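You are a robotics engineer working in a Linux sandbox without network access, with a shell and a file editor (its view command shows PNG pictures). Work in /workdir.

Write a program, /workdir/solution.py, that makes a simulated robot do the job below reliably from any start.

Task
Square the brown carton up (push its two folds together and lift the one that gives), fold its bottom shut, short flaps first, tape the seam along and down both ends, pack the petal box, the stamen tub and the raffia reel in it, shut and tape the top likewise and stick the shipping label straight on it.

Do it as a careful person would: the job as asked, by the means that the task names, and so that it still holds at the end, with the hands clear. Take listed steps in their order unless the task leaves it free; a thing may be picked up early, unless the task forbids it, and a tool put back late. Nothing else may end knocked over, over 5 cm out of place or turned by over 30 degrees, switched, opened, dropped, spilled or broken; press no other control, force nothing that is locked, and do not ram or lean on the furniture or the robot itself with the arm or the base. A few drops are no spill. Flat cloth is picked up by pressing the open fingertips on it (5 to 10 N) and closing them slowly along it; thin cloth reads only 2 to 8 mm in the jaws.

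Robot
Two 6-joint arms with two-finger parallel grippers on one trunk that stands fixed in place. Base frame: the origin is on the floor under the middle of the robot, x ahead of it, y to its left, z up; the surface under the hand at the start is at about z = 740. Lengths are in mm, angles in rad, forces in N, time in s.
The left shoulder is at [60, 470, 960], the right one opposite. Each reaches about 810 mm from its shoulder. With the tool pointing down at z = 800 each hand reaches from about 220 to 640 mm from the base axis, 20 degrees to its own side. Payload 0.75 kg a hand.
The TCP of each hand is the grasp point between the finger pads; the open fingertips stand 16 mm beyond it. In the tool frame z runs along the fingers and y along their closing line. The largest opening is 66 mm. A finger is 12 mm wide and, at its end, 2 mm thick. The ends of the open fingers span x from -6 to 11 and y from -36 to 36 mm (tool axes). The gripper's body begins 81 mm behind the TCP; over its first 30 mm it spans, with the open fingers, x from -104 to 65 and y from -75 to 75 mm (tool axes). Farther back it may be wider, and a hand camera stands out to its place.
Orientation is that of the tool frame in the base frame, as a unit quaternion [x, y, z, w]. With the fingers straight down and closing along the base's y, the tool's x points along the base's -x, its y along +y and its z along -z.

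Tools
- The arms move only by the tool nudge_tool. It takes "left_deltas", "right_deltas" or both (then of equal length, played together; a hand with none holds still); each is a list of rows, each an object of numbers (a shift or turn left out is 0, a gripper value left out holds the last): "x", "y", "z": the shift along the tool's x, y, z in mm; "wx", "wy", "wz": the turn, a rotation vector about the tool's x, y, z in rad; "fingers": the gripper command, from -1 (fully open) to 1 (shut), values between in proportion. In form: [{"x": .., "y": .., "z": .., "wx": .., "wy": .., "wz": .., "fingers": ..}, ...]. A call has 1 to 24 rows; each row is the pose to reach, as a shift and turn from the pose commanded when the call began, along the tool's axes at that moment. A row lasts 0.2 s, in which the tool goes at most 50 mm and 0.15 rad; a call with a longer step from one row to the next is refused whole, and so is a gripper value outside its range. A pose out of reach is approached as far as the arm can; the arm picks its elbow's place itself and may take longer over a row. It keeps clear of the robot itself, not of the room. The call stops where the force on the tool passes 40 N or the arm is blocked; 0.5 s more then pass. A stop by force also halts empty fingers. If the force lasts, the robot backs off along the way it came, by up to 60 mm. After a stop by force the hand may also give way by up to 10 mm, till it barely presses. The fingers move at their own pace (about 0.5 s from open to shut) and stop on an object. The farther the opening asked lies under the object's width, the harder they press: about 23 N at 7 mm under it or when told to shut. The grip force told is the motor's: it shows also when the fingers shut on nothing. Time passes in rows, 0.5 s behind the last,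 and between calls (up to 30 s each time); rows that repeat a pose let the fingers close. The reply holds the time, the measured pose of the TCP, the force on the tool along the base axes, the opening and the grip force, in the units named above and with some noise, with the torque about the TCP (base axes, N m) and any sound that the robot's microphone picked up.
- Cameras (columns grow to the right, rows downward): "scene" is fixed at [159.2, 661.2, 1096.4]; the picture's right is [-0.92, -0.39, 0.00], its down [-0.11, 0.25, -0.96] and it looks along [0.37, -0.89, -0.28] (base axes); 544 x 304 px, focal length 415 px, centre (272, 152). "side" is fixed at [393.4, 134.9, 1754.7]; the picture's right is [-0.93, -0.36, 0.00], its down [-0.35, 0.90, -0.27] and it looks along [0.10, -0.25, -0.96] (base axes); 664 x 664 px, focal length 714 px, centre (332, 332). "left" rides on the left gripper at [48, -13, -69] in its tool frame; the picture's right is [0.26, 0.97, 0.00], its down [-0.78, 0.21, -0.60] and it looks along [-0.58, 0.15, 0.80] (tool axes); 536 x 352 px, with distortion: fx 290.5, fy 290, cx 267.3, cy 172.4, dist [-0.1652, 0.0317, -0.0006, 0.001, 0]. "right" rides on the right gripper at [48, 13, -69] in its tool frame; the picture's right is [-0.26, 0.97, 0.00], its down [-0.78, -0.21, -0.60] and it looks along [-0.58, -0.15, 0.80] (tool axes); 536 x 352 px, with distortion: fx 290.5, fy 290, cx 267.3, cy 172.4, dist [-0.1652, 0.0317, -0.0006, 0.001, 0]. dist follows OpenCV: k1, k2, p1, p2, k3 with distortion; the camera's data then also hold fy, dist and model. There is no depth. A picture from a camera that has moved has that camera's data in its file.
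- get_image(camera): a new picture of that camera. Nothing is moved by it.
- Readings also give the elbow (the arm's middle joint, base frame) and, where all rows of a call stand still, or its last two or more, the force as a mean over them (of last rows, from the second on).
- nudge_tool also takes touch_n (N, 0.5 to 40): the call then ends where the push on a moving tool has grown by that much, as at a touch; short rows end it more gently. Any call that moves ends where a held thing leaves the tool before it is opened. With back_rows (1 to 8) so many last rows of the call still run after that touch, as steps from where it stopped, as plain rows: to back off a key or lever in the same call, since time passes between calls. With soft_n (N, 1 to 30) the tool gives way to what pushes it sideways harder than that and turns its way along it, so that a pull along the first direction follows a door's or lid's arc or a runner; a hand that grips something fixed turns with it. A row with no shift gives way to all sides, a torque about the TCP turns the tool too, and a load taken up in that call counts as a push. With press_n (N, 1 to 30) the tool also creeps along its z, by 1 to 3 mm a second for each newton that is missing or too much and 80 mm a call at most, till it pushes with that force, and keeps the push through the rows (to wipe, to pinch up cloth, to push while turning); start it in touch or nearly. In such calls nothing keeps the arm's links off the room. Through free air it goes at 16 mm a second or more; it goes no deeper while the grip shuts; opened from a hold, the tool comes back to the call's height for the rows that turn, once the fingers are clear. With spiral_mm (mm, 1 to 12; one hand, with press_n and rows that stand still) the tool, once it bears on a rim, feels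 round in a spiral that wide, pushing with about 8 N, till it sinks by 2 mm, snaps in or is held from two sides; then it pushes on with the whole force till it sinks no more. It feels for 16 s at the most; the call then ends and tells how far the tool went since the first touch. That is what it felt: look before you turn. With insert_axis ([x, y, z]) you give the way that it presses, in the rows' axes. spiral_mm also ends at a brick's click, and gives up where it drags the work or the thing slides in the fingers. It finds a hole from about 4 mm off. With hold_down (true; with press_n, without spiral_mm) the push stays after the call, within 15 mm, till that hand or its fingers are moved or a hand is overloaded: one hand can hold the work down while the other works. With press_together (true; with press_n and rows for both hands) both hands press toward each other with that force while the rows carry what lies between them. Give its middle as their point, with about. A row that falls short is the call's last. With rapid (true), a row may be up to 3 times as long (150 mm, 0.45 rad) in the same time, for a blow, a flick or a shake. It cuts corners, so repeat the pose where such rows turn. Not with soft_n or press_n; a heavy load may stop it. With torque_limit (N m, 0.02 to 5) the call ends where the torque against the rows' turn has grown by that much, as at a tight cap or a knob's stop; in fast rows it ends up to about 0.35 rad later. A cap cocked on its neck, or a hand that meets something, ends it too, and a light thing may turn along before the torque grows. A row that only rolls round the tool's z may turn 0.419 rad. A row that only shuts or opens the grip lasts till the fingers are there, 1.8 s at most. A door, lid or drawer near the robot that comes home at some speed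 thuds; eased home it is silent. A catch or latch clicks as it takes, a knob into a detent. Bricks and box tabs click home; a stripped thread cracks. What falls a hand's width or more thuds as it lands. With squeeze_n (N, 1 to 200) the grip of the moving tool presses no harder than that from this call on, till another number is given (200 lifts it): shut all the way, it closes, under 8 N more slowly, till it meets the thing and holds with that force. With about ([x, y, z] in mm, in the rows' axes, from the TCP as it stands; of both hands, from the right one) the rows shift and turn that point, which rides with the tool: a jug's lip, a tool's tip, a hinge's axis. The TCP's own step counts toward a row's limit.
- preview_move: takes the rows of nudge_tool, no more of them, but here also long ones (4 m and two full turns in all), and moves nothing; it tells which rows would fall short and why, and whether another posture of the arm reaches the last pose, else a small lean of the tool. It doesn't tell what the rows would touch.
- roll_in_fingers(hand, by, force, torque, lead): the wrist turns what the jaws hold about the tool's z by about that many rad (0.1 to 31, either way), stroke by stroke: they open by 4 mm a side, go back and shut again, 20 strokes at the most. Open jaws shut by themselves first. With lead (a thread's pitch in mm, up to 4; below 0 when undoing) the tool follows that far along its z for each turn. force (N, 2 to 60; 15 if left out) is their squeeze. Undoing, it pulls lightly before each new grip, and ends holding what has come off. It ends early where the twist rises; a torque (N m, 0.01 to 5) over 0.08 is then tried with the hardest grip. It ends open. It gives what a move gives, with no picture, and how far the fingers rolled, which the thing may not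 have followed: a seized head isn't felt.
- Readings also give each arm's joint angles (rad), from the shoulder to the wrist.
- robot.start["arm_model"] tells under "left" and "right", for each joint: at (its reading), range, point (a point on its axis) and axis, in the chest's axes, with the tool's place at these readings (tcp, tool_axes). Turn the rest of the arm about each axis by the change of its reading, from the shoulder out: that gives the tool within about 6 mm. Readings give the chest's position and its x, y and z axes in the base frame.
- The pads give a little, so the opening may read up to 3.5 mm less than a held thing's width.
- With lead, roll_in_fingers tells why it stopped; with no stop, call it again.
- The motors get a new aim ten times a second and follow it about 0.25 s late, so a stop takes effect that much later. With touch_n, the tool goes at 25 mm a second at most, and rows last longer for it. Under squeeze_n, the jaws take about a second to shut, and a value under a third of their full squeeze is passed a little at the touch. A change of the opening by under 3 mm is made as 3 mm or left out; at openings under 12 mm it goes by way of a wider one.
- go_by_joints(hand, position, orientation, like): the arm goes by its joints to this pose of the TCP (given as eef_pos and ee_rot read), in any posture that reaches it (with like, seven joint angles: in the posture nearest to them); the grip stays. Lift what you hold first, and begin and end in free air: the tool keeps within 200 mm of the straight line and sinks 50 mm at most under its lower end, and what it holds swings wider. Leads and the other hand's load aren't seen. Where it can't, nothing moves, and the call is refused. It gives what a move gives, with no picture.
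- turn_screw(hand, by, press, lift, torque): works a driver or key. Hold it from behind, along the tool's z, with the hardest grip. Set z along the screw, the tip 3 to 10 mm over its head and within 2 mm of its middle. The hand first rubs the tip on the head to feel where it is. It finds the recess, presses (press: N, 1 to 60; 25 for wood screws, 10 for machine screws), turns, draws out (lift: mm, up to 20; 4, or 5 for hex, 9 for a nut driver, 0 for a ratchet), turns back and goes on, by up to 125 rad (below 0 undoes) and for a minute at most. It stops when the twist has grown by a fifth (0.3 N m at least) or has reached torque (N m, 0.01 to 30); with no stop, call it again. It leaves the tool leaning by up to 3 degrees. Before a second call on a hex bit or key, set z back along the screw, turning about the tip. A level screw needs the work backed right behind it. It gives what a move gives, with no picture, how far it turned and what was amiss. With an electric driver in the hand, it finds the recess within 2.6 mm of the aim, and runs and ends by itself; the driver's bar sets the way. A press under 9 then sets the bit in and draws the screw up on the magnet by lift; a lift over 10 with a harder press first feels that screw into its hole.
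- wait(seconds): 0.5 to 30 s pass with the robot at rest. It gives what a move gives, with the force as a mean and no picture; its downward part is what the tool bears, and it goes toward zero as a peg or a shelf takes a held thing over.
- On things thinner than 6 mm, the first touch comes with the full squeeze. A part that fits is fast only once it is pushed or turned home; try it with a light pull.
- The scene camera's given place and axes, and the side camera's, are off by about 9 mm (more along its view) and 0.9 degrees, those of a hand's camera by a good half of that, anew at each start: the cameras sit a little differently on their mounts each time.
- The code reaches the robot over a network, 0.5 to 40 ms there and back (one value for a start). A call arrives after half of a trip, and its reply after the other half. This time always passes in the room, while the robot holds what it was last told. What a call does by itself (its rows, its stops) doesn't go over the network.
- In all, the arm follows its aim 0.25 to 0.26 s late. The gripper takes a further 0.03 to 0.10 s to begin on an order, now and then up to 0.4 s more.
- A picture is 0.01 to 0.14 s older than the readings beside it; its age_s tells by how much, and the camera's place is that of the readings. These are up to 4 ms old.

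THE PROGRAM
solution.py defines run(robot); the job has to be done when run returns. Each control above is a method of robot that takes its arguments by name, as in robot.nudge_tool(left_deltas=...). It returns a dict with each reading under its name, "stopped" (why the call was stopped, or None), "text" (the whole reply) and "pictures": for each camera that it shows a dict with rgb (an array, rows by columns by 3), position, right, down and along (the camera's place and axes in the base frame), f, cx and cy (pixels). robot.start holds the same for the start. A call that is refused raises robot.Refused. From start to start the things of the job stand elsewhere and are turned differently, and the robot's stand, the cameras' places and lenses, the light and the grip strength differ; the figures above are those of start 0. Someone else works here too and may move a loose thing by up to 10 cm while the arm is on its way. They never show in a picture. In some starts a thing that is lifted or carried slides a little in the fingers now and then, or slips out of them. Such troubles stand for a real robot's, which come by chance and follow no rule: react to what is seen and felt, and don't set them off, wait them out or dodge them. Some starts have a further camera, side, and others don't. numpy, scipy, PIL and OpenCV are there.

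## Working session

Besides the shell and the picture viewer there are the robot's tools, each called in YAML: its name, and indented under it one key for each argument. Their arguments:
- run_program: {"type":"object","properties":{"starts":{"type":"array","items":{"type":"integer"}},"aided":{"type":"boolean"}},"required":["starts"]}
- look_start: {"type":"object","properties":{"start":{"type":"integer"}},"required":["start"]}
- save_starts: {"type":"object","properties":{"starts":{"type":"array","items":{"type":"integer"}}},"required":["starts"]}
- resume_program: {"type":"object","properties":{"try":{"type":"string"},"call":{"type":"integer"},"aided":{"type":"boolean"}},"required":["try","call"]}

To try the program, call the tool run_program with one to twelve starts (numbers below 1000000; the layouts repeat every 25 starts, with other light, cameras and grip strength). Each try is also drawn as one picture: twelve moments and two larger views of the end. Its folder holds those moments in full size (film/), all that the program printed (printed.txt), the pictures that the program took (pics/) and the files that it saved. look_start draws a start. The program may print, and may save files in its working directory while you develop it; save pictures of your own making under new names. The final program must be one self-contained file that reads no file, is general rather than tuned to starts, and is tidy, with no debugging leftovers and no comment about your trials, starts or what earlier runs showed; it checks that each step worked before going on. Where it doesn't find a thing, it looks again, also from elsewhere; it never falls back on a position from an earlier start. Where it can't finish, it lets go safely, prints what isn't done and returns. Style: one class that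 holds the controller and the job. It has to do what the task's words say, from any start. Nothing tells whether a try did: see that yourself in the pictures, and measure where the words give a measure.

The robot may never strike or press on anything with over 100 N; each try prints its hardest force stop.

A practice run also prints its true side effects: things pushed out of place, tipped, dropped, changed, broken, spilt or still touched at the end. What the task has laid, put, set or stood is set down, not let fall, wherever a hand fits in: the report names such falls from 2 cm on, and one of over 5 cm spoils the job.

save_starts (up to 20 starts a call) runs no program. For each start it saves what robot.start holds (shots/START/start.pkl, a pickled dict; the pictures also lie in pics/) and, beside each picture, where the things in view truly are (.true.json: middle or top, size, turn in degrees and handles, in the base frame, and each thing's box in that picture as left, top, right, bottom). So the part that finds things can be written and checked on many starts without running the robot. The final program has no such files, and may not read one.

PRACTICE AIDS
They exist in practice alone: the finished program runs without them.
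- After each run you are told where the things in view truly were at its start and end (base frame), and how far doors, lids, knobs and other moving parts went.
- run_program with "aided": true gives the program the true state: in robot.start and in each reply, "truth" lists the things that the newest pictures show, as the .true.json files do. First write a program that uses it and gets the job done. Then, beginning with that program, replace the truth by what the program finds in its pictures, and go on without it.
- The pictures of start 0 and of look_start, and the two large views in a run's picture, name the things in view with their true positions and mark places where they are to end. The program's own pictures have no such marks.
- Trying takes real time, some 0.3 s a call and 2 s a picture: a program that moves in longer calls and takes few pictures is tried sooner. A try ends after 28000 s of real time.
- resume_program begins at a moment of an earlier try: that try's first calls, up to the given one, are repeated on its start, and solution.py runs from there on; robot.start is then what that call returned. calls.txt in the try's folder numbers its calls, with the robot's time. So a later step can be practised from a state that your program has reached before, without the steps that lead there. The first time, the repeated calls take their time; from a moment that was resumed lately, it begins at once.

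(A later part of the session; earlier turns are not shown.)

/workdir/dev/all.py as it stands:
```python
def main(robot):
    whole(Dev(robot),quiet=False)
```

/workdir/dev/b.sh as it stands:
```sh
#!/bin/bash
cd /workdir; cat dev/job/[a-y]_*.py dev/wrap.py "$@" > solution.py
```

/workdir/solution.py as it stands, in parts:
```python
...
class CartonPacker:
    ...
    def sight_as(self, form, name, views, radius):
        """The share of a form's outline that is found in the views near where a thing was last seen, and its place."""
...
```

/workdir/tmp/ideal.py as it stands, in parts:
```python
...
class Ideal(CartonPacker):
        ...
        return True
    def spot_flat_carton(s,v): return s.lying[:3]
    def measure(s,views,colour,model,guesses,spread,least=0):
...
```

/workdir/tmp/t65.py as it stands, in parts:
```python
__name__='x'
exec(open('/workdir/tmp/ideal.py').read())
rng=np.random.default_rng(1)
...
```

```bash
cd /workdir; cat dev/job/c_goods.py dev/job/c_square.py
```

```text
    # ------------------------------------------------------------ finding and moving the loose things

    def sight_as(self, form, name, views, radius):
        """The share of a form's outline that is found in the views near where a thing was last seen, and its place."""
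        colour, solids, (length, _, _, height), _ = form
        last, label = self.things[name], self.things['label']

        def where(x, y):
            return (np.hypot(x - last[0], y - last[1]) < radius) & ((np.hypot(x - label[0], y - label[1]) > 50) | (name not in GOODS))

        yaws = range(-180, 180, 10) if name == 'tape gun' else range(-90, 90, 10) if length else [0]
        at, score = self.spot(views, colour, solids, height, yaws, where)
        log('  spot', name, at, round(score, 2))
        if score < 0.4:
            return 0, None
        at, hits, misses = self.match(views, colour, lambda at: placed(solids, *at), [at, np.r_[at[:2], last[2]]], (6, 6, 5))
        return hits / (hits + misses) if hits > 15 else 0, at

    def sight(self, name, views, radius):
        """Measures a thing in the views and tells whether it is there; one that has been handled may have toppled."""
        form = self.forms[name]
        if name in self.handled and name in TOPPLED and len(views) > 1:
            form = THINGS[name]
            (share, at), toppled = (self.sight_as(forms[name], name, views, radius) for forms in (THINGS, TOPPLED))
            if toppled[0] > share + 0.1:
                (share, at), form = toppled, TOPPLED[name]
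        else:
            share, at = self.sight_as(form, name, views, radius)
        if share > 0.38:
            self.things[name], self.forms[name] = at, form
        return share > 0.38

    def look_at(self, hand, x, y, side=0.0, height=320.0):
        target = vec(x, y, TABLE + 30)
        return self.look_from(hand, target + rz(heading(SHOULDER[hand] - target) + side) @ vec(110, 0, height), target)

    def scan(self, hand):
        """Views of the table on a hand's side of the carton."""
        x, y = self.middle
        return [self.look_at(hand, x + ahead, y + aside, 0, 400) for ahead, aside in SCANS[hand]]

    def find(self, hand, name):
        """Looks for a thing where it was last seen, then all over that side of the table."""
        for sides in ((-40, 40), (0, 80), (-80, 20)):
            solids = THINGS[name].solids
            x, y, _ = placed((solids.min((0, 1)) + solids.max((0, 1))) / 2, *self.things[name])
            if self.sight(name, [self.look_at(hand, x, y, side) for side in sides], 130):
                return
            self.sight(name, self.scan(hand), 500)
        raise RuntimeError(f'the {name} is not to be found')

    def fixtures(self):
        """Prisms round the tape gun and the label feeder."""
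        return np.array([(*placed([x, y, 0], *self.things[name])[:2], self.things[name][2] + yaw, *size, TABLE + height)
                         for name in self.things for x, y, yaw, *size, height in FIXTURES.get(name, ())])

    def carton_prisms(self):
        """A prism round the carton, unless it is flat."""
        if self.lying is None:
            return [(*self.box[:3], END + 4, SIDE + 4, 0, self.rim + FLAP * cos(self.box[4:].min()))]
        middle, _ = lying_pose(*self.lying)
        return [(*middle[:2], self.lying[2], HINGE[0] + FLAP, END + SIDE * cos(self.lying[3]), 0, 2 * middle[2] - TABLE)] * int(self.lying[3] > 20)

    def prism(self, name, at):
        *size, height = self.forms[name].prism
        return *at, *size, TABLE + height

    def prisms(self, without=None):
        """What stands about, and last the table: rows of place, turn, half length, half width, rounding and top."""
        goods = [self.prism(name, at) for name, at in self.things.items() if name in self.loose and name != without]
        return np.array([*goods, *self.carton_prisms(), *self.fixtures(), *PLATFORM, (0, 0, 0, 999, 999, 0, TABLE - 10)])

    @staticmethod
    def room(balls, prisms):
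        """The least distance between balls (place and radius) and upright prisms."""
        x, y, yaw, length, width, rounding, top = prisms.T
        dx, dy = balls[:, :1] - x, balls[:, 1:2] - y
        beyond = np.abs([dx * cos(yaw) + dy * sin(yaw), dy * cos(yaw) - dx * sin(yaw)]) - np.array([length, width])[:, None]
        return (np.hypot(np.maximum(np.hypot(*np.maximum(beyond, 0)) - rounding, 0), np.maximum(balls[:, 2:3] - top, 0)) - balls[:, 3:]).min()

    def arm_balls(self, hand, p, R, opening=66):
        """Balls that fill the hand and the near half of the forearm."""
        q, balls = self.solve(hand, p, R, USUAL), HAND_BALLS.copy()
        balls[:, 1] -= np.sign(balls[:, 1]) * (balls[:, 2] > -70) * (66 - opening) / 2
        balls[:, :3] = p + balls[:, :3] @ R.T
        if q is None:
            return balls
        elbow, wrist = chain(hand, q)[2][2:4]
        return np.r_[balls, [(*(wrist + share * (elbow - wrist)), 33) for share in (0.12, 0.25, 0.38, 0.5)]]

    def grip_way(self, hand, name, at, azimuth, tilt):
        """From high up, by a place where the camera sees a thing between the fingers, to the grip on it."""
        p, R = vec(*at[:2], TABLE + self.forms[name].grip), tool(azimuth, tilt)
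        before = p - 95 * R[:, 2]
        return [(vec(*(before + 35 * unit(SHOULDER[hand] - before))[:2], CLEAR_HEIGHT), R), (before, R), (p, R)]

    def is_long(self, name):
        """Whether a thing has a length that the fingers must close across."""
        return self.forms[name].prism[0] > 0

    def best_grip(self, hand, name, at, tilts):
        """How good (up to 1) the best grip on a thing at a place is for reach and room, and its azimuth and tilt."""
        prisms, best = self.prisms(name), (-np.inf, None, None)
        azimuths = at[2] + np.array([0, 180]) if self.is_long(name) else heading(vec(*at[:2], 0) - SHOULDER[hand]) + np.arange(-120, 121, 20)
        for azimuth, tilt in itertools.product(sorted(azimuths, key=lambda a: abs(wrap(a - 40 * MIRROR[hand]))), tilts):
            way = self.grip_way(hand, name, at, azimuth, tilt)
            places = [a[0] + share * (b[0] - a[0]) for a, b in zip(way, way[1:]) for share in (0.35, 0.7, 1)]
            worth = min(self.ease(hand, way, USUAL) / 0.3, 1)
            if worth > best[0]:
                worth = min(worth, self.room(np.concatenate([self.arm_balls(hand, p, way[0][1]) for p in places]), prisms) / 20)
            if worth > best[0]:
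                best = worth, azimuth, tilt
            if best[0] >= 1:
                break
        return best

    def pick(self, hand, name, tilts):
        """Takes a thing after a last look at it and lifts it a little; returns the grip's azimuth and tilt, or None."""
        worth, azimuth, tilt = self.best_grip(hand, name, self.things[name], tilts)
        log(' pick', hand, name, self.things[name], round(worth, 2), azimuth, tilt)
        if worth < 0:
            return None
        planned = self.things[name]
        way = self.grip_way(hand, name, planned, azimuth, tilt)
        self.set_grip(hand, OPEN)
        self.travel(hand, *way[0])
        self.move(**{hand: way[1]})
        self.settle(2, **{hand: way[1]})
        share, at = self.sight_as(self.forms[name], name, [self.view(hand)], 40)
        if at is not None and np.linalg.norm((at - planned)[:2]) < (15 if share > 0.38 else 10):
            self.things[name] = at
            azimuth += wrap(at[2] - azimuth, 180) * self.is_long(name)
            p, R = self.grip_way(hand, name, at, azimuth, tilt)[2]
            self.settle(1.5, **{hand: (p - 60 * R[:, 2], R)})
            self.handled.add(name)
            self.move(**{hand: (p, R)}, step=12)
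            self.set_grip(hand, SHUT, GENTLE)
            self.move(**{hand: (p + 25 * UP, R)}, step=10)
            self.probe()
            if self.holds(hand):
                return azimuth, tilt
        self.set_grip(hand, OPEN)
        self.move(**{hand: way[1::-1]})
        return None

    def set_down(self, hand, p, R):
        """Lowers what a hand holds to where it should rest and on till it does, and lets go."""
        self.settle(2, **{hand: (p + 14 * UP, R)})
        self.lower(hand, 28)
        self.set_grip(hand, OPEN)

    def body(self, name, at):
        """Balls that cover the ground under one of the goods."""
        length, width, rounding, _ = self.forms[name].prism
        return np.c_[placed([[share * (length - width), 0, 20] for share in (-1, 0, 1)], *at), np.full(3, 1.3 * width + rounding)]

    def free_places(self, name, near):
        """Places on the table, nearest first, where a thing would stand well clear of the rest."""
        x, y = self.middle
        places = itertools.product(np.arange(self.edge + 40, x + 60, 20), np.arange(-30, y + 520, 20), range(-90, 90, 30) if self.is_long(name) else [0])
        for at in sorted(places, key=lambda at: np.hypot(*np.subtract(at[:2], near))):
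            body = self.body(name, at)
            if (body[:, 0] - body[:, 3]).min() > self.edge + 10 and self.room(body, self.prisms(name)[:-1]) > 20:
                yield vec(*at)

    def plan_shift(self, name, near, worth):
        """How good the left hand's best way is to move a thing to a free place, the place, and the hand's tilt.

        `worth(place)` tells how well, up to 1, a place will do.
        """
        grips = [(min(self.best_grip('left', name, self.things[name], [tilt])[0], 0.8), tilt) for tilt in LEFT_TILTS]
        best = (0.0, None, None)
        for at in self.free_places(name, near):
            most = worth(at)
            for good, tilt in grips:
                if min(good, most) > best[0]:
                    good = min(good, most, self.best_grip('left', name, at, [tilt])[0])
                    best = (good, at, tilt) if good > best[0] else best
            if best[0] >= max(grips)[0]:
                break
        return best

    def shift(self, name, at, tilt):
        """The left hand moves a thing to a place."""
        if self.pick('left', name, [tilt]) is None:
            return
        way = self.grip_way('left', name, at, self.best_grip('left', name, at, [tilt])[1], tilt)
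        (start, axes), (p, R) = self.aim['left'], way[2]
        self.move(left=(start + 70 * UP - 20 * axes[:, 2], axes), step=25)
        self.travel('left', p + 95 * UP - 20 * R[:, 2], R)
        self.move(left=(p + 25 * UP, R), step=25)
        if not self.holds('left'):
            raise RuntimeError(f'the {name} slipped out of the fingers')
        self.set_down('left', p, R)
        self.things[name] = at
        self.probe()
        self.move(left=way[1::-1])

    def survey(self):
        """Finds the things on either side of the carton and settles where it will be worked on."""
        x, y = self.middle = self.lying[:2]
        self.work = vec(max(self.edge + 100, 410), -135)
        self.things = {'label': vec(x + 110, y + 290, 0), 'tape gun': vec(x + 110, y - 400, 0),
                       **{name: vec(x - 30, y + 300, 0) for name in GOODS}}
        for hand, names in (('right', ['tape gun']), ('left', ['label', *GOODS])):
            views = self.scan(hand)
            for name in names:
                if not self.sight(name, views, 330):
                    self.find(hand, name)
            self.park(hand)
        self.flip_place = vec(self.work[0], np.clip(self.things['tape gun'][1] + 300, -200, -140))

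    def leeway(self, name, at, lying):
        """How far one of the goods at a place is from the ground that the carton and the hands need."""
        x, y, yaw, _ = lying
        ground = np.array([(*placed([0, -WIDTH / 2, 0], x, y, yaw)[:2], yaw, HINGE[0] + FLAP, (LENGTH + WIDTH) / 2, 25, 999),
                           (*self.work, 0, 0, 0, 170, 999), (*self.standing_place(), 0, 0, 0, 165, 999),
                           (*self.flip_place + (-30, 150), 0, 45, 55, 0, 999)])
        hand = np.concatenate([self.arm_balls('left', *self.folds(lying, 0, 2, 12, rise)['left'][:2], 0) for rise in (0, 30)])
        return min(self.room(self.body(name, at), ground), self.room(hand, np.array([self.prism(name, at)])) - 8)

    def clear_goods(self):
        """Moves aside those of the goods that are in the way."""
        lying = np.r_[self.squaring_place(), self.lying[2:]]
        for _ in range(6):
            plans = [(*self.plan_shift(name, self.things[name][:2], lambda at: self.leeway(name, at, lying) / 15), name)
                     for name in GOODS if self.leeway(name, self.things[name], lying) < 0]
            good, at, tilt, name = max(plans, key=lambda plan: plan[0], default=(0, None, None, None))
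            if good <= 0:
                break
            self.shift(name, at, tilt)
            self.find('left', name)
        self.park('left')

    def find_goods(self):
        self.park('right')
        for name in self.loose:
            self.find('left', name)

    # ------------------------------------------------------------ squaring the carton up

    def find_tube(self):
        """Measures the carton as it lies, flat or opened."""
        for _ in range(3):
            x, y, yaw, _ = self.lying
            middle, _ = lying_pose(x, y, yaw, 50)
            views = [self.look_from('left', vec(280, middle[1] / 2 + 190, 1130), middle),
                     self.look_from('right', vec(270, middle[1] - 80, 1200), middle)]
            guesses = [(x, y, yaw, corner) for corner in (2, 25, 50, 72)] + [(*self.spot_flat_carton(views), 2)]
            lying = self.measure(views, 'card', lying_solids, guesses, (30, 30, 10, 15), 1.1)
            if lying is not None:
                self.lying = lying
                return
            self.lying[:3] = guesses[-1][:3]
        raise RuntimeError('the carton is not to be found')

    def fold_room(self, place):
        """By how many mm the hands would reach the folds, clear of the gun and the feeder, if the carton lay at a place."""
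        lying, fixtures = np.r_[place, self.lying[2:]], self.fixtures()
        away = place + rz(lying[2])[:2, 1] * LENGTH / 2 - SHOULDER['left'][:2]
        spare = min(FOLD_REACH - np.linalg.norm(away), place[0] - max(self.edge + 95, 375)) * 0.7
        if spare < -30:
            return spare
        poses = self.folds(lying, 0, 2, 12, 2)
        rim = placed([(x, y, 5) for x in (-140, 140) for y in np.linspace(-290, 145, 12)], *lying[:3])
        return min(spare, self.room(np.c_[rim, np.zeros(len(rim))], fixtures),
                   *(self.room(self.arm_balls(hand, *poses[hand][:2], 0), fixtures) - 3 * (hand == 'right') for hand in HANDS))

    def squaring_place(self):
        """Where the carton is best squared: where it lies, if that will do."""
        if self.fold_room(self.lying[:2]) >= 0:
            return self.lying[:2]
        shifts = np.array(list(itertools.product(range(-120, 81, 10), range(-80, 141, 10))), float)
        return self.lying[:2] + max(shifts, key=lambda by: min(self.fold_room(self.lying[:2] + by), 12) - np.linalg.norm(by) / 25)

    def drag_carton(self, place):
        """The right hand's fingertips press on the flat carton and slide it to a place."""
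        def way(tilt):
            R = tool(np.clip(heading(start - SHOULDER['right'][:2]), yaw - 45, yaw + 45), tilt)
            return [(*by_tip(placed([0, -40, 2 * CARD + rise], *xy, yaw), R), OPEN) for xy, rise in ((start, 120), (start, 25), (start, 0), (place, 0))]

        start, yaw = self.lying[:2], self.lying[2]
        (high, near, down, there), posture = self.easiest('right', map(way, (0, 15, 30, 45)), 0.1)
        self.travel('right', *high[:2], posture)
        self.settle(2, right=near)
        self.push['right'] = -10 * UP
        self.move(right=down, step=6)
        self.push['right'] = np.r_[6 * unit(place - start), -10]
        self.move(right=there, step=8)
        self.back_off('right', 0, None, 120)

    def fold_pose(self, hand, place, yaw, lean, across):
        """Shut fingers with the back of one finger's end at a place, leaning toward the carton and along its fold."""
        push, ahead = MIRROR[hand] * rz(yaw)[:, 1], rz(yaw)[:, 0]
        z = unit(push * np.tan(np.radians(lean)) + ahead * np.tan(np.radians(across)) - UP)
        R = frame(z, np.cross(rz(yaw)[:, 1], z))
        return *by_tip(place + UP * 6 * abs(R[2, 0]) - 2 * push, R), SHUT

    def folds(self, lying, front, end, back=0.0, rise=0.0):
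        """The poses that hold the folds while the long wall stands at `front` degrees and the short one at `end`."""
        x, y, yaw, _ = lying
        left = rz(yaw)[:, 1]
        fold = vec(x, y, TABLE) + left * LENGTH / 2
        across = next((a for a in range(0, 50, 5) if all(
            self.solve('left', *self.fold_pose('left', fold + UP * z - 15 * left, yaw, 30, a)[:2], USUAL, 0.1) is not None for z in (0, 190))), 50)
        opened = min((front + end - 2) / 70, 1.0)
        ramps = 30 + 8 * opened, 24 + 11 * opened
        heights = LENGTH * sin(front) + 2.7 - 6 * min(front / 20, 1), WIDTH * sin(end) + 3 - 7 * opened
        runs = 0, LENGTH * cos(front) + WIDTH * cos(end)
        return {hand: self.fold_pose(hand, fold - left * run - MIRROR[hand] * left * (CARD * sin(angle) + back) + UP * (height + rise),
                                     yaw, ramp, across * (hand == 'left'))
                for hand, ramp, height, run, angle in zip(HANDS, ramps, heights, runs, (front, end))}

    def squeeze(self, left, right, down=0.0):
        """Has the hands push the folds together; the left fingertips also bear down on the table."""
        along = rz(self.lying[2])[:, 1]
        self.push = {'left': -left * along - down * UP, 'right': right * along}

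    def break_open(self, rise):
        """Pushes the flat carton's folds together and lifts the right one; tells whether it gives.

        The left fingertips stay down on the table, under the crease's middle, where they can't catch in it.
        """
        def poses(end, back):
            return {**self.folds(self.lying, 0, end, back, rise), 'left': self.folds(self.lying, 0, end, back, -3)['left']}

        force, spans = 0.0, []
        self.squeeze(0, 0, 6)
        self.move(**poses(2, 2))
        for end in (2, 2, 2, 2, 2, 4, 6, 8, 11, 14, 18, 22):
            left, right = map(self.force, HANDS)
            felt = max((left - right) @ rz(self.lying[2])[:, 1] / 2, *np.linalg.norm([left, right], axis=1) - 9)
            before, force = force, np.clip(force + min(0.7 * (26 - 1.4 * max(end - 11, 0) - felt), 8), 0, 35)
            self.squeeze(min(before, force), force, 6)
            self.move(**poses(end, 0), step=5)
            spans.append(np.linalg.norm(np.subtract(*[p + 16 * R[:, 2] for p, R in map(self.pose, HANDS)])))
            if spans[-1] < LENGTH + WIDTH * cos(end) - 15:
                break
        log(np.array(spans))
        return len(spans) == 12 and spans[-1] < spans[4] - 3

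    def open_out(self, rise):
        """Opens the carton well past square, as its creases spring back, and lets it down again."""
        self.both([self.folds(self.lying, 0, 2, 12, 40), self.folds(self.lying, 0, 2, 10, 15)], step=20)
        self.settle(0.8, **self.folds(self.lying, 0, 2, 4, 2))
        if self.break_open(rise):
            for front, end, force in ((4, 24, 8), (12, 28, 5), (22, 34, 3), (30, 40, 2), (37, 48, 2), (43, 57, 2), (49, 63, 2), (54, 70, 2), (61, 78, 3)):
                self.squeeze(force, force)
                self.move(**self.folds(self.lying, front, end), step=12)
            self.probe()
            way = [(50, 68, -3, -3), (40, 58, -4, -5), (28, 56, -5, -6), (15, 65, -5, -6), (4, 73, -4, -4), (1, 74, 25)]
        else:
            self.move(**self.folds(self.lying, 0, 4), step=8)
            way = [(0, 2, 15, 2)]
        self.squeeze(0, 0)
        for station in way:
            self.move(**self.folds(self.lying, *station), step=12)
            self.probe()
        self.move(**self.folds(self.lying, *way[-1][:2], 50, 130))
        self.anchor(*HANDS)

    def square(self):
        for attempt, rise in enumerate((0, 0, 0, -1.5, 1.5, 0, -1.5, 1.5)):
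            place = self.squaring_place()
            if np.linalg.norm(place - self.lying[:2]) > 1:
                self.drag_carton(place)
            else:
                for hand, pose in self.folds(self.lying, 0, 2, 12, 170).items():
                    self.set_grip(hand, OPEN)
                    self.travel(hand, *pose[:2])
                if self.unmoved(HANDS, 'card', lying_solids, self.lying, (30, 30, 10, 1)) or attempt > 2:
                    self.open_out(rise)
            self.find_tube()
            if self.lying[3] > 40:
                return
        raise RuntimeError('the carton does not open')

    def probe(self):
        pass
```

```bash
cd /workdir; python3 - <<'E'
s=open('tmp/ideal.py').read()
if 'def sight_as' not in s:
    s=s.replace("    def spot_flat_carton(s,v)","    def sight_as(s,form,name,views,radius): return 1,s.things[name]\n    def spot_flat_carton(s,v)")
open('tmp/ideal.py','w').write(s)
E
bash dev/b.sh dev/all.py; head -5 dev/off.py; nproc; time python3 tmp/ideal.py 3 0 3 8 13 16 20 2>&1 | cut -c1-400
```

```text
"""offline helpers: loads the job code and the views that a run saved"""
import glob,re,sys,os
exec(''.join(open(f).read() for f in sorted(glob.glob('/workdir/dev/job/[a-y]_*.py'))+['/workdir/dev/wrap.py']),globals())
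log=print
class Replay:
2
0 446,-135 672,-559,-13 DET hover<press_short_flap:0.15 pick<stow:0.15 shift<clear_goods:0.15 shift<pack_next:0.15 shove<place_box:0.15
3 446,-135 604,-555,0 DET hover<press_short_flap:0.15 pick<stow:0.15 shove<place_box:0.15
8 410,-135 505,-596,0 DET pick<stow:0.15 shove<place_box:0.15
13 410,-135 594,-489,0 DET pick<stow:0.15 shove<place_box:0.15
16 410,-135 513,-609,0 DET pick<stow:0.15 shove<place_box:0.15
20 410,-135 599,-601,0 DET pick<stow:0.15 shove<place_box:0.15
real	0m20.665s
user	0m20.712s
sys	0m0.068s
```

```bash
cd /workdir; cat dev/job/d_stand.py dev/job/e_close.py
```

```text
    # ------------------------------------------------------------ standing the tube on its top flaps

    def standing_place(self):
        return max(self.edge + 70, 405), -145

    def ways_up(self):
        """Ways to take the tube by its upper bottom flap and swing it, bottom up, to where `self.box` is.

        Their last two poses lead on to the place where it will be shut.
        """
        x, y, yaw, corner = self.lying
        start = vec(x, y, TABLE + CARD) + rz(yaw) @ vec(-HINGE[0], -WIDTH * cos(corner), WIDTH * sin(corner) + CARD / 2)
        end, last = self.on_box(self.hinge('right'), DOWN)[0], vec(*self.work, self.rim) - SIDE * rz(SEAM)[:, 1]
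        for first, slant, early in itertools.product((15, 25, 35, 45), (10, 0, 20, 30, -8, -15, -22), (0, 0.25)):
            in_flap = frame([cos(slant), sin(slant), 0], [sin(slant), -cos(slant), 0])

            def held(hinge, facing, pitch):
                turn = rz(facing) @ ry(pitch)
                return hinge + turn @ vec(-50, 0, 0), turn @ in_flap

            p, R = held(start, yaw, 0)[0], held(start, yaw, first)[1]
            before = p - 68 * held(start, yaw, 0.6 * first)[1][:, 2]
            swing = [held(start + moved * (end - start) + rise * UP, yaw + turned * (TURNED - 90 - yaw), pitch)
                     for moved, rise, turned, pitch in ((0.1 + early, 110, early / 2, 42), (0.3 + early, 110, 0.2 + early, 58),
                                                        (0.7 + early, 80, 0.6 + early, 75), (1, 45, 1, 91), (1, 30, 1, 91))]
            if self.room(self.arm_balls('right', before, R), PLATFORM) > 8:
                yield [(before + 120 * UP, R), (before, R, OPEN), (p, R), (p + 2.4 * first * UP, R), *swing,
                       held((end + last) / 2 + 22 * UP, (TURNED + SEAM) / 2 - 90, 91), held(last + 22 * UP, SEAM - 90, 91)]

    def take_tube(self):
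        """The right hand pinches the lying tube's upper flap; returns the rest of its way."""
        for attempt in range(4):
            way, posture = self.easiest('right', self.ways_up())
            self.park('left')
            self.set_grip('right', OPEN)
            self.travel('right', *way[0], posture)
            if self.unmoved(['right'], 'card', lying_solids, self.lying, (30, 30, 10, 3)) or attempt:
                self.settle(2, right=way[1])
                self.move(right=way[2], step=12)
                (p, R), rise = way[2], way[3][0] - way[2][0]
                slack = 50 * np.tan(np.arcsin(-R[2, 2]))
                self.set_grip('right', jaws(CARD + slack + 4))
                self.move(right=[(p + share * rise, R, jaws(CARD + (1 - share) * slack)) for share in (0.15, 0.4)], step=5)
                self.set_grip('right', SHUT)
                if self.holds('right', 1):
                    return way[3:-2]
                self.move(right=[(None, None, OPEN)] * 3 + [way[1], way[0]], step=20)
            self.find_tube()
        raise RuntimeError('the carton\'s flap is not to be had')

    def stand_up(self):
        """Stands the tube bottom up, unless a mishap has left it so; the right hand keeps hold of its flap."""
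        if self.lying is None:
            return
        self.box = vec(*self.standing_place(), TURNED, 74, 0, 0, 0, 0)
        self.move(right=self.take_tube(), step=18, turn=5)
        self.anchor('right')
        self.probe()
        if not (self.holds('right', 1) and self.lower('right', 40)):
            raise RuntimeError('the carton does not stand')
        self.lying = None
        self.probe()

    def find_fallen_tube(self):
        """Finds the tube, lying or standing, after it has got away from the hand."""
        target = (lying_pose(*self.lying)[0] + vec(*self.standing_place(), TABLE + 100)) / 2
        views = [self.look_from(hand, target + 1.15 * place, target) for hand in HANDS for place in BOX_VIEWS[hand]]
        self.park(*HANDS)
        grid, share = self.plan_view(views, 'card', TABLE + 90)
        inside = (np.nan_to_num(share) > 0.85) & (np.linalg.norm(grid - target[:2], axis=-1) < 300)
        middle = grid[inside].mean(0) if inside.any() else target[:2]
        lying = self.match(views, 'card', lying_solids, [(*(middle + 30 * rz(yaw)[:2, 1]), yaw, 70) for yaw in range(-75, 76, 25)], (30, 30, 10, 10))
        standing = self.match(views, 'card', self.box_solids, [(*middle, yaw, 72, 0, 0, 0, 0) for yaw in range(-50, 121, 20)], (25, 25, 8, 10, 3, 3, 3, 3))
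        self.lying, self.box = (lying[0] if lying[1] - lying[2] > standing[1] - standing[2] else None), standing[0]

    def lower(self, hand, most, stride=4.0):
        """Lowers a hand till what it holds rests on something; tells whether it does."""
        p, R = self.aim[hand]
        lags = []
        for depth in np.arange(stride, most + stride, stride):
            self.move(**{hand: (p - depth * UP, R)})
            lags.append(self.lag(hand))
            if lags[-1] > min(lags) + 3.5:
                break
        log('  lags', np.array(lags))
        self.move(**{hand: (self.aim[hand][0] + (lags[-1] - min(lags) - 1) * UP, R)})
        self.anchor(hand)
        return lags[-1] > min(lags) + 3.5

    @property
    def bottom_up(self):
        """Whether the carton stands on its open top flaps."""
        return self.rim > TABLE + FLAP + HINGE[0]

    def box_solids(self, box):
        """The standing carton; `box` holds its place, turn and corner, and the flaps to the right, far, left and near."""
        below = np.full(4, 0.0 if self.bottom_up else 90.0)
        return vec(*box[:2], self.rim - HINGE[0]) + carton_plates(box[3], np.r_[box[4:], below]) @ rz(box[2]).T

    def find_box(self, hand):
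        """Measures the standing carton and its upper flaps; if it isn't there, looks again from farther off."""
        middle, guesses = vec(*self.box[:2], self.rim - 30), [self.box]
        stiff = not self.bottom_up or self.box[4:].min() > 85
        spread = np.r_[25, 25, 8, 2 if stiff else 10, np.where(self.box[4:] > 85, 0.5, 12)]
        for away in (np.eye(3), 1.15 * rz(20), 1.15 * rz(-20)):
            views = [self.look_from(hand, middle + away @ place, middle) for place in BOX_VIEWS[hand]]
            box = self.measure(views, 'card', self.box_solids, guesses, spread, 1.1)
            if box is not None:
                self.box = box
                return
            guesses = [self.box + np.r_[0, 0, turn, np.zeros(5)] for turn in range(-80, 81, 20)]
        raise RuntimeError('the carton is not to be found')

    def note_pinch(self):
        """Measures the carton and works out where the right hand holds its long flap."""
        if not self.holds('right', 1):
            raise RuntimeError('the carton slipped out of the fingers')
        self.find_box('left')
        p, R = self.aim['right']
        _, across, up = R[:, 1] @ rz(self.box[2])
        self.box[LONG_FLAP['right']] = np.degrees(np.arctan(-up / across))
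        origin, turn, _ = self.on_box(self.hinge('right'), rx(-self.box[LONG_FLAP['right']]))
        self.pinch['right'] = (p - origin) @ turn, turn.T @ R
        log('  pinch', self.pinch['right'][0], np.degrees(rotvec(self.pinch['right'][1] @ DOWN.T)))
        self.probe()

    def pinch_will_do(self):
        """Whether the right hand holds its flap well inside the edge and leaves the left hand room at the near end."""
        place, R = self.pinch['right']
        return 42 < place[2] < 68 and (place - 90 * R[:, 2])[0] > -24

    def carry_box(self, place, yaw):
        """The right hand brings the carton to a place by its long flap and keeps hold; open below, it is lifted."""
        lift = 22 * self.bottom_up
        for attempt in range(3):
            if self.holds('right', 1) and not self.pinch_will_do():
                self.back_off('right', 70, jaws(30), 60)
            if not self.holds('right', 1):
                self.take_flap('right', 10, 58, tool(0, 15))
            start, way = self.box[:3].copy(), []
            if np.linalg.norm(start[:2] - place) < 12 + 4 * attempt and abs(start[2] - yaw) < 6:
                return
            for share in np.linspace(0, 1, 7):
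                self.box[:3] = start + share * (vec(*place, yaw) - start)
                p, R, _ = self.flap_pinch('right', self.box[LONG_FLAP['right']])
                way.append((p + lift * UP, R))
            self.move(right=way, step=15, turn=5)
            self.anchor('right')
            if lift:
                self.lower('right', 30)
            self.note_pinch()
        raise RuntimeError('the carton does not follow the hand')

    # ------------------------------------------------------------ folding an end shut

    def on_box(self, place, R, grip=None):
        """A waypoint given in the carton's frame: from the middle of its rim, x along the seam."""
        turn = rz(self.box[2])
        return vec(*self.box[:2], self.rim) + turn @ place, turn @ R, grip

    def bear(self, hand, force):
        """Has the hand's next moves exert a force, given in the carton's frame."""
        self.push[hand] = rz(self.box[2]) @ force

    def hinge(self, hand):
        """The middle of the hinge of the long flap on a hand's side."""
        return -MIRROR[hand] * vec(WIDTH * cos(self.box[3]), WIDTH * sin(self.box[3]) + CARD, 0) / 2

    def square_frame(self, hand):
        """Sets the carton's frame to where it will be once it has come square behind the wall that a hand holds."""
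        before = self.hinge(hand)
        self.box[3] = 90
        self.box[:2] += (rz(self.box[2]) @ (before - self.hinge(hand)))[:2]

    def flap_pinch(self, hand, angle, back=0.0, grip=None):
        """The pose that holds the long flap on a hand's side while it is folded in by an angle."""
        turn, (place, R) = rx(-MIRROR[hand] * angle), self.pinch[hand]
        return self.on_box(self.hinge(hand) + turn @ (place - back * R[:, 2]), turn @ R, grip)

    def take_flap(self, hand, along, height, R):
        """Pinches the long flap on a hand's side."""
        for _ in range(3):
            self.find_box(hand)
            self.pinch[hand] = vec(along, 0, height), R
            angle = self.box[LONG_FLAP[hand]]
            p, axes, _ = self.flap_pinch(hand, angle, 65)
            self.hover(hand, p, axes, self.rim + 190)
            self.settle(2, **{hand: (p, axes, jaws(44))})
            self.move(**{hand: self.flap_pinch(hand, angle)}, step=12)
            self.set_grip(hand, SHUT)
            if self.holds(hand, 1):
                return
            self.back_off(hand, 65, jaws(44), 90)
        raise RuntimeError('a long flap is not to be had')

    def on_short_flap(self, end, angle, across, R, gap=3.0):
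        """Shut fingers on the far (1) or near (-1) short flap; they follow its arc and then go straight down.

        Returns the waypoint and the force that it takes.
        """
        inward, radius = vec(-end * cos(angle), 0, -sin(angle)), min(68, 58 / max(sin(angle), 0.1))
        place = vec(end * (END - radius * sin(angle)), across, radius * cos(angle) - CARD) - (gap + CARD / 2) * inward
        return self.on_box(*by_tip(place, R), SHUT), (1 + max(angle, 0) / 25) * inward

    def press_short_flap(self, hand, end, last, stance):
        """Folds a short flap in with a fingertip; `stance(angle)` tells where across it and with what axes.

        The other hand holds its long flap aside till the short one is past, and then against it, which squares the carton.
        """
        start, other = self.box[SHORT_FLAP[end]], OTHER[hand]

        def guide(angle):
            self.box[LONG_FLAP[other]] = np.interp(angle, (20, 40), (-5, 3))
            return {other: self.flap_pinch(other, self.box[LONG_FLAP[other]])}

        self.move(**guide(start), step=6)
        (p, R, _), _ = self.on_short_flap(end, start, *stance(start), 30)
        self.hover(hand, p, R, self.rim + 170)
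        self.settle(2, **{hand: (p, R, SHUT)})
        for angle in np.linspace(last, start + 8, int((last - start) / 15) + 1)[::-1]:
            waypoint, force = self.on_short_flap(end, angle, *stance(angle))
            self.bear(hand, force)
            self.move(**{hand: waypoint}, **guide(angle), step=8)
            self.probe()
            if self.lag(hand) > 30 or self.force(hand)[2] > 28:
                raise RuntimeError('a short flap does not go down')

    def crease(self, end, across, R):
        """The left hand folds a short flap well in, so that it stays half down."""
        self.press_short_flap('left', end, 102, lambda angle: (across, R))
        self.push['left'] = np.zeros(3)
        way = [self.on_short_flap(end, angle, across, R, gap)[0] for angle, gap in ((75, 3), (50, 3), (35, 15))]
        p, R, _ = way[-1]
        self.move(left=way + [(p - 70 * R[:, 2] + 70 * UP, R)], step=20)
        self.anchor('left')
        self.box[SHORT_FLAP[end]] = 48

    def hold_far_flap(self):
        """The right hand draws the far short flap over and keeps it down."""
        def stance(angle):
            share = np.clip((angle - 10) / 50, 0, 1)
            return 18 * share - 30, tool(90, 30 - 25 * share)

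        self.press_short_flap('right', 1, 96, stance)

    def astride(self, y, z, roll, finger, opening=66.0, x=-74.0):
        """The left hand astride its long flap from the near end, by its inner (-1) or outer (1) fingertip."""
        R = tool(-5, 63, roll)
        place = vec(x, y, z) + (finger + 1) / 2 * opening * R[0, 1] * vec(1, 0, 0)
        return self.on_box(*by_tip(place, R, finger * (opening / 2 + 1)), jaws(opening))

    def on_long_flap(self, side, along, angle, R, gap=3.0):
        """Shut fingers on the outer face of the left (1) or right (-1) long flap."""
        place = vec(along, side * SIDE, 0) + rx(side * angle) @ vec(0, side * (CARD / 2 + gap), 68 - angle / 10)
        return self.on_box(*by_tip(place, R), SHUT)

    def press_long_flap(self, side, along, R, *stations):
        """The right hand folds a long flap in, through stations of angle and force."""
        for angle, force in stations:
            self.bear('right', -force * vec(0, side * cos(angle), sin(angle)))
            self.move(right=self.on_long_flap(side, along, angle, R), step=8)
            self.probe()

    def check_flat(self, hand):
        if self.lag(hand) > 12:
            raise RuntimeError('a long flap does not go down')

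    def lean_left_flap(self):
        """The left hand's inner finger keeps the near flap down while the outer one leans the long flap over it."""
        self.set_grip('left', OPEN)
        for y, z, roll, opening, x, force in ((40, 56, 0, 66, -74, 0), (36, 25, 0, 66, -80, 3), (30, 1, 0, 66, -90, 8),
                                              (26, -3, 35, 66, -92, 13), (24, -4, 62, 66, -92, 16), (24, -4, 72, 56, -92, 16),
                                              (24, -4, 76, 45, -92, 16), (24, -4, 78, 34, -92, 16), (24, -4, 78, 23, -92, 15)):
            self.bear('left', -force * UP)
            self.move(left=self.astride(y, z, roll, -1, opening, x), step=8, turn=5)
        self.probe()

    def flatten_left_flap(self):
        """The right hand takes the leaning flap over and presses it flat; the left one then holds it and its wall."""
        p, R = self.aim['right']
        self.push['right'] = np.zeros(3)
        self.move(right=(p + 65 * UP, R), step=15)
        self.settle(2, right=self.on_long_flap(1, 30, 68, R, 22))
        self.press_long_flap(1, 30, R, (68, 4))
        self.push['left'] = np.zeros(3)
        self.move(left=[self.astride(24, 0, 78, -1, 30, -94), self.astride(24, 3, 78, -1, 32, -108), self.astride(24, 7, 78, -1, 32, -134)], step=8)
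        self.probe()
        self.press_long_flap(1, 30, R, (80, 7), (90, 14))
        self.check_flat('right')
        self.move(left=[self.astride(30, 45, 70, -1, 50, -125), self.astride(42, 45, -20, -1, 66, -80)], step=20)
        self.settle(2, left=self.astride(42, 14, -20, -1))
        self.move(left=self.astride(32, 13, -20, -1), step=6)
        self.probe()
        self.bear('left', -16 * UP)
        self.move(left=self.astride(32, 6, -20, -1), step=4)
        self.probe()
        self.back_off('right', 0, None, 150)

    def fold_right_flap(self):
        """The right hand pushes its long flap over, against the left hand's outer finger behind the other wall."""
        R = tool(90, 40)
        p, axes, _ = self.on_long_flap(-1, -42, self.box[LONG_FLAP['right']], R, 25)
        self.move(right=(p + (self.rim + 150 - p[2]) * UP, axes))
        self.settle(2, right=(p, axes))
        self.press_long_flap(-1, -42, R, (15, 2), (40, 3), (65, 6), (82, 9), (90, 13))
        self.check_flat('right')

    def span_seam(self):
        """The left hand opens across the seam and holds both long flaps down."""
        self.bear('left', -14 * UP)
        self.move(left=[self.astride(28, 6, 4, -1, opening) for opening in (66, 55, 44, 33, 22, 11, 0, 0)]
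                  + [self.astride(30, 6, -8, 1, opening) for opening in (0, 11, 22, 33, 44, 56, 56)], turn=5)
        self.probe()
        self.bear('left', -24 * UP)
        self.move(left=self.astride(29, 6, 0, 1, 56), turn=4)
        self.back_off('right', 0, None, 150)
        self.check_flat('left')
        self.box[4:] = 90

    def stiffen(self):
        """Creases the short flap at the blunt corner, which keeps the tube square from then on."""
        if self.holds('right', 1):
            self.note_pinch()
        self.carry_box(self.standing_place(), TURNED)
        self.square_frame('right')
        self.crease(1, -71, tool(230, 58))
        self.box[3] = 80
        self.note_pinch()

    def fold_shut(self):
        """Folds the short flaps and then the long ones; the left hand ends holding the seam down."""
        self.carry_box(self.work, SEAM)
        self.square_frame('right')
        self.crease(-1, -58, tool(-35, 48))
        self.take_flap('left', -88, 62, tool(0, 62))
        self.box[LONG_FLAP['right']] = -3
        self.back_off('right', 70, jaws(30), 60)
        self.square_frame('left')
        self.hold_far_flap()
        self.lean_left_flap()
        self.flatten_left_flap()
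        self.fold_right_flap()
        self.span_seam()
        self.probe()
```

```bash
cd /workdir; cat dev/job/f_tape.py
```

```text
    # ------------------------------------------------------------ taping

    def gun_grip(self, pitch=0.0, rise=0.0):
        """The right hand's pose at the handle of the gun where it lies."""
        return placed(GUN_GRIP + rise * UP, *self.gun), rz(self.gun[2]) @ ry(pitch) @ GUN_IN_HAND.T

    @staticmethod
    def held_gun(points, hold):
        """Points of the gun from the TCP, in the gun's nominal axes; `hold` tells how far it has slid and pivoted."""
        return (points - GUN_GRIP) @ ry(hold[3]).T + hold[:3]

    def roller_at(self, x, z, lean, y=0.0):
        """The right hand's pose that has the roller at a place on the carton, the handle leaning toward its near end.

        The gun is canted a little, which keeps the handle's end resting on the hand.
        """
        axes = rx(10) @ frame([0, -1, 0], [sin(lean), 0, -cos(lean)])
        return self.on_box(vec(x, y, z) - axes @ self.held_gun(ROLLER, self.hold), axes @ GUN_IN_HAND.T)

    def carry_way(self):
        """The way of the gun from its place on the table to over the carton."""
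        def hanging(place, share, pitch):
            return place, rz(self.gun[2] + share * (self.box[2] - 90 - self.gun[2])) @ ry(pitch) @ GUN_IN_HAND.T

        return [self.gun_grip(24, 90), self.gun_grip(38, 190), hanging(vec(440, -490, 1010), 0.45, 50),
                hanging(vec(460, -450, self.rim + 160), 0.9, 68), self.roller_at(100, 45, 12, -130)]

    @staticmethod
    def at_rest(points, roll):
        """Points of the gun where it rests rolled about its handle."""
        turn = ry(GUN_RESTS[roll][0]) @ rx(roll)
        return points @ turn.T - min((GUN @ turn.T)[..., 2].min(), 0) * UP

    def find_fallen_gun(self):
        """Finds the gun by its red handle; returns its roll about the handle and its place."""
        def spot_handle(views):
            return self.spot(views, 'red', block((-58, -13, 0), (58, 13, 0))[None], 38, range(-90, 90, 10), lambda x, y: y < 100)

        def rest(roll):
            solids = self.at_rest(GUN_RESTS[roll][1], roll)
            guesses = [(*((x, y, 0) - rz(turn) @ solids[1].mean(0))[:2], turn) for turn in (yaw, yaw + 180)]
            at, _, _ = self.match(views, 'red or amber', lambda at: placed(solids, *at), guesses, (8, 8, 5))
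            return self.cover(views, 'red or amber')(placed(solids, *at)), roll, vec(*at[:2], wrap(at[2]))

        views = [self.look_at('right', x, y, 0, 400) for x, y in itertools.product((440, 600), (-300, -450, -600))]
        (x, y, _), _ = spot_handle(views)
        views += [self.look_at('right', x, y, side, 380) for side in (-60, 0, 50)]
        (x, y, yaw), score = spot_handle(views)
        if score < 0.35:
            raise RuntimeError('the tape gun is not to be found')
        rests = list(map(rest, GUN_RESTS))
        log(' fallen', x, y, yaw, round(score, 2), rests)
        return max(rests)[1:]

    def ways_to_right(self, roll, at):
        """Ways to raise the fallen gun by its handle's end till it hangs, and to lay it down the right way round.

        It swivels between the pads. One that stands on edge is laid down on edge again and tipped onto its plate.
        """
        on_edge, grip = roll % 180 != 0, placed(self.at_rest(HANDLE_END, roll), *at)
        hang = vec(np.clip(self.gun_home[0] + 130, 590, 640), self.gun_home[1] - 27, TABLE + 298)
        for tilt, lean, yaw, flip in itertools.product((0, 22, -22, 45, -45), (0, 15, -15, 30, -30), (0, -25, 25), (0, 180)):
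            first, last, ahead = wrap(at[2] - roll - 90 * on_edge + flip), wrap(yaw + flip), cos(flip)
            R = rz(first) @ rx(lean) @ tool(0, tilt)
            p = vec(*grip[:2], max(grip[2] + 4, TABLE + 2 - 16 * R[2, 2] + 28 * abs(R[2, 1]) + 8 * abs(R[2, 0])))
            over, clear = (self.within_reach('right', vec(*xy, hang[2]), tool(first, tilt / 2))
                           for xy in (p[:2] - 60 * R[:2, 2], (max(p[0], 400), hang[1])))
            down = [(hang + rz(yaw) @ vec(-back, 0, -sink), rz(yaw) @ rx(tip * on_edge) @ tool(flip, ahead * slope))
                    for back, sink, slope, tip in ((0, 0, 30, 0), (55, 35, 30, 0), (185, 68, 20, 0), (278, 130, 0, 0),
                                                   (278, 210, 0, 10), (278, 252, 0, 50))]
            yield [(p - 110 * R[:, 2], R), (p, R), (p + 90 * UP, R), over, clear,
                   self.within_reach('right', (clear[0] + hang) / 2, tool((first + last) / 2, 0)), *down]

    def right_gun(self):
        """Sees to it that the gun, once it has got away, lies on its plate, clear of the carton and handle first."""
        def room(way):
            return min(self.room(np.concatenate([self.arm_balls('right', *pose, 56) for pose in way[:2]]), prisms), 0)

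        prisms = np.array([*self.carton_prisms(), *PLATFORM])
        for _ in range(4):
            roll, at = self.find_fallen_gun()
            self.things['tape gun'] = x, y, yaw = at
            if roll == 0 and abs(yaw) < 40 and self.edge + 130 < x < max(self.gun_home[0] + 30, 620) and y < self.gun_home[1] + 70:
                return
            way, posture = self.easiest('right', sorted(self.ways_to_right(roll, at), key=room, reverse=True), 0.1)
            log(' righting', round(room(way)), way[1][0], way[1][1][:, 2])
            self.travel('right', *self.within_reach('right', vec(*way[0][0][:2], CLEAR_HEIGHT), way[0][1]), posture)
            self.settle(2, right=(*way[0], jaws(56)))
            self.move(right=way[1], step=12)
            self.set_grip('right', SHUT)
            self.probe()
            if self.holds('right'):
                self.push['right'] = GUN_WEIGHT * UP
                self.move(right=way[2:4], step=20)
                self.probe()
                self.move(right=way[4:7], step=20)
                self.probe()
                self.push['right'] = np.zeros(3)
                self.move(right=way[7:], step=20)
                self.probe()
            self.back_off('right', 80, OPEN, 120)
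        raise RuntimeError('the tape gun is not to be had')

    def take_gun(self, needed):
        """The right hand takes the gun by its handle and, if it is needed, brings it over the carton."""
        if not self.gun_at_home:
            self.right_gun()
        for attempt in range(3):
            self.find('right', 'tape gun')
            self.gun = self.things['tape gun']
            p, R = self.gun_grip(22)
            self.travel('right', p + 110 * UP, R)
            if self.unmoved(['right'], 'warm', lambda at: placed(GUN, *at), self.gun, (10, 10, 5)):
                break
        if self.gun_home is None or (self.gun_at_home and np.linalg.norm(self.gun - self.gun_home) > 25):
            self.gun_home = self.gun
        self.settle(1.5, right=(p + 45 * UP, R, OPEN))
        self.move(right=(p, R), step=15)
        self.set_grip('right', SHUT)
        self.hold, self.gun_at_home = vec(13, 0, 0, 0), False
        if self.holds('right'):
            self.push['right'] = GUN_WEIGHT * UP
            self.move(right=self.carry_way()[:None if needed else 1], step=30)
        if not self.holds('right'):
            raise RuntimeError('the tape gun is not in the fingers')

    def sight_gun(self):
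        """Measures with the left camera how the gun has settled in the jaws."""
        p, R = self.pose('right')
        hold = self.measure([self.view('left')], 'vivid', lambda at: p + self.held_gun(GUN, at) @ (R @ GUN_IN_HAND).T, self.hold, (6, 3, 4, 3))
        if hold is not None and (np.abs(hold - (12, -4, 0, 2)) < (14, 12, 13, 8)).all():
            self.hold = hold

    def roll_to(self, x, z, lean, step, y=2.0):
        """Moves the roller along the seam, making up for how far the arm trails to one side; tells whether tape ran."""
        trail = (self.aim['right'][0] - self.pose('right')[0]) @ rz(self.box[2])[:, 1]
        self.move(right=self.roller_at(x, z, lean, y + np.clip(trail, -8, 8)), step=step)
        return self.tape_ran()

    def tape_seam(self):
        """Rolls the tape on from the middle of the seam to its far end; tells whether it was heard to run all the way.

        Where it falls silent, the roller goes back and bears down harder or a little to one side.
        """
        top, taped, self.ripped = CARD / 2 + ROLLER_RADIUS + 2, -34, False
        self.settle(2, right=self.roller_at(-12, top + 14, 12))
        self.sight_gun()
        self.gprobe()
        for depth, y in ((0, 2), (3, 2), (6, 2), (6, 9), (6, -5), (9, 2), (9, 9), (9, -5), (12, 2)):
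            self.settle(2, right=self.roller_at(max(taped, -12), top + 8, 12, y))
            self.push['right'] = (GUN_WEIGHT - 9) * UP
            for x in range(max(taped, -12), 121, 11):
                if self.roll_to(x, top - depth, 12, 6, y):
                    taped = x
                elif x - taped >= 33:
                    break
                if x in (-12, 32, 98):
                    self.sight_gun()
            self.gprobe()
            log(' taped', depth, y, taped)
            self.push['right'] = GUN_WEIGHT * UP
            if taped >= 98:
                return True
            self.move(right=self.roller_at(x, top + 10, 12, y), step=8)
        return False

    def tape_wall(self):
        """Hooks the roller over the far end and draws it against the wall, harder and harder as the gun gives way.

        The gun twists in the jaws, which pries them open; the hand leans less by as much, to keep the roll off the rim.
        Returns on how many of the three stretches the tape was heard to run.
        """
        wall, depth, runs = END + CARD / 2 + ROLLER_RADIUS, 17, 0
        self.move(right=self.roller_at(wall + 14, 22, 18), step=12)
        self.settle(2, right=self.roller_at(wall + 14, -6, 18, 2))
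        snug, self.ripped = self.opening('right'), False
        for z, lean in ((-6, 18), (-25, 10), (-44, 6)):
            for _ in range(5):
                twist = 3.4 * (self.opening('right') - snug)
                depth += 8 * (twist < 12)
                ran = self.roll_to(wall - depth, z, max(lean - twist, -6), 10)
                self.gprobe()
                if ran:
                    runs += 1
                    break
        self.move(right=[self.roller_at(wall + 5, -40, 8), self.roller_at(wall + 5, 45, 12, -40)], step=15)
        log(' wall', runs, depth)
        return runs

    def return_gun(self):
        self.gun = self.gun_home - self.hold[0] * rz(self.gun_home[2])[:, 0]
        way = self.carry_way()
        nearest = np.argmin([np.linalg.norm(p - self.aim['right'][0]) for p, *_ in way])
        self.move(right=way[nearest::-1], step=30)
        self.push['right'] = np.zeros(3)
        self.move(right=self.gun_grip(22, 2), step=12)
        self.back_off('right', 0, OPEN, 120)
        self.gun_at_home = True

    def tape_half(self):
        """Tapes from the middle of the seam down its far end, with a fresh grip on the gun if one pass won't do."""
        seam, wall = False, 0
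        for attempt in range(5):
            try:
                needed = not seam or wall < 3
                if attempt:
                    self.move(left=())
                    self.find_box('right')
                self.take_gun(needed)
                if needed:
                    if seam:
                        self.settle(2, right=self.roller_at(90, 30, 12))
                        self.sight_gun()
                    seam = seam or self.tape_seam()
                    wall = max(wall, self.tape_wall())
                self.return_gun()
            except RuntimeError as why:
                self.recover(why, 'right')
            if seam and self.gun_at_home and wall >= 3 - min(attempt, 1):
                return
        raise RuntimeError('the tape does not stick')

    def stroke(self, normal, turn, place):
        """The way of shut fingertips that clamp two opposite walls and slide the carton round.

        The left one's wall faces `normal` at first. Each station holds both hands' poses and the way that wall faces.
        The flaps that it stands on would dig in if it went along the clamped walls, so then it is lifted a little.
        """
        half = (END if abs(wrap(normal - self.box[2], 180)) < 45 else SIDE) + CARD / 2
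        shares = np.linspace(0, 1, 3 + int(abs(turn) / 20))
        clamped = [(share, 3, -25) for share in shares]
        if self.bottom_up and abs((place - self.box[:2]) @ rz(normal)[:2, 1]) > 15:
            clamped = [clamped[0], *[(share, 3, -18) for share in shares], clamped[-1]]
        for share, gap, z in [(0, 30, 80), (0, 26, 20), (0, 20, -25), *clamped, (1, 22, -25), (1, 30, 80)]:
            facing, middle = normal + share * turn, vec(*(self.box[:2] + share * (place - self.box[:2])), self.rim + z)
            axes = {'left': tool(-50 - facing / 4, np.interp(facing, (50, 85), (54, 46))), 'right': tool(50 + facing / 4, 42)}
            out = rz(facing)[:, 0]
            yield {hand: (*by_tip(middle - MIRROR[hand] * (half + gap) * out, axes[hand]), SHUT) for hand in HANDS}, out

    def shove(self, stroke):
        way = [poses for poses, _ in stroke]
        for hand in HANDS:
            self.travel(hand, *way[0][hand][:2])
        self.move(**way[1])
        self.settle(3, **way[2])
        for poses, out in stroke[3:-2]:
            self.push = {hand: MIRROR[hand] * 10 * out for hand in HANDS}
            self.move(**poses, step=12)
        self.probe()
        self.push = {hand: np.zeros(3) for hand in HANDS}
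        self.both(way[-2:], step=15)
        self.anchor(*HANDS)
        self.park('left')

    def place_box(self, place, yaw):
        """Brings the shut carton to a place and a heading, by strokes as long as the arms can follow."""
        for attempt in range(9):
            turn = yaw - self.box[2]
            if abs(turn) < 5 and np.linalg.norm(place - self.box[:2]) < max(15, 4 * attempt):
                return
            choices = [(normal, np.clip(normal + share * turn, 46, 162) - normal) for share in np.linspace(1, 0, 19)
                       for normal in 40 + (self.box[2] - 40) % 90 + vec(0, 90) if normal < 165]
            for normal, by in sorted(choices, key=lambda choice: abs(turn - choice[1])):
                stroke = list(self.stroke(normal, by, place))
                if all(self.ease(hand, [poses[hand] for poses, _ in stroke], USUAL) > 0.08 for hand in HANDS):
                    break
            else:
                raise RuntimeError('the carton is out of reach')
            log(' stroke', round(normal), round(by))
            try:
                self.shove(stroke)
                self.box[:3] = *place, self.box[2] + by
            except RuntimeError as why:
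                self.recover(why, *HANDS)
            self.find_box('right')
        raise RuntimeError('the carton does not stay where it is slid')

    def hold_seam(self):
        """The left hand presses on the near end of the seam."""
        p, R, grip = self.astride(29, 6, 0, 1, 56)
        self.travel('left', p + 80 * UP, R)
        self.settle(2, left=(p + 20 * UP, R, grip))
        self.bear('left', -24 * UP)
        self.move(left=(p, R), step=8)

    def tape(self):
        """Tapes the seam from its middle and down the far end, turns the carton round and does the other half."""
        self.find_box('right')
        self.tape_half()
        self.back_off('left', 30, None, 90)
        self.box[2] -= 180
        self.place_box(self.work, SEAM)
        self.hold_seam()
        self.tape_half()
        self.back_off('left', 30, None, 90)
        self.park('left')
        self.find_box('right')
```

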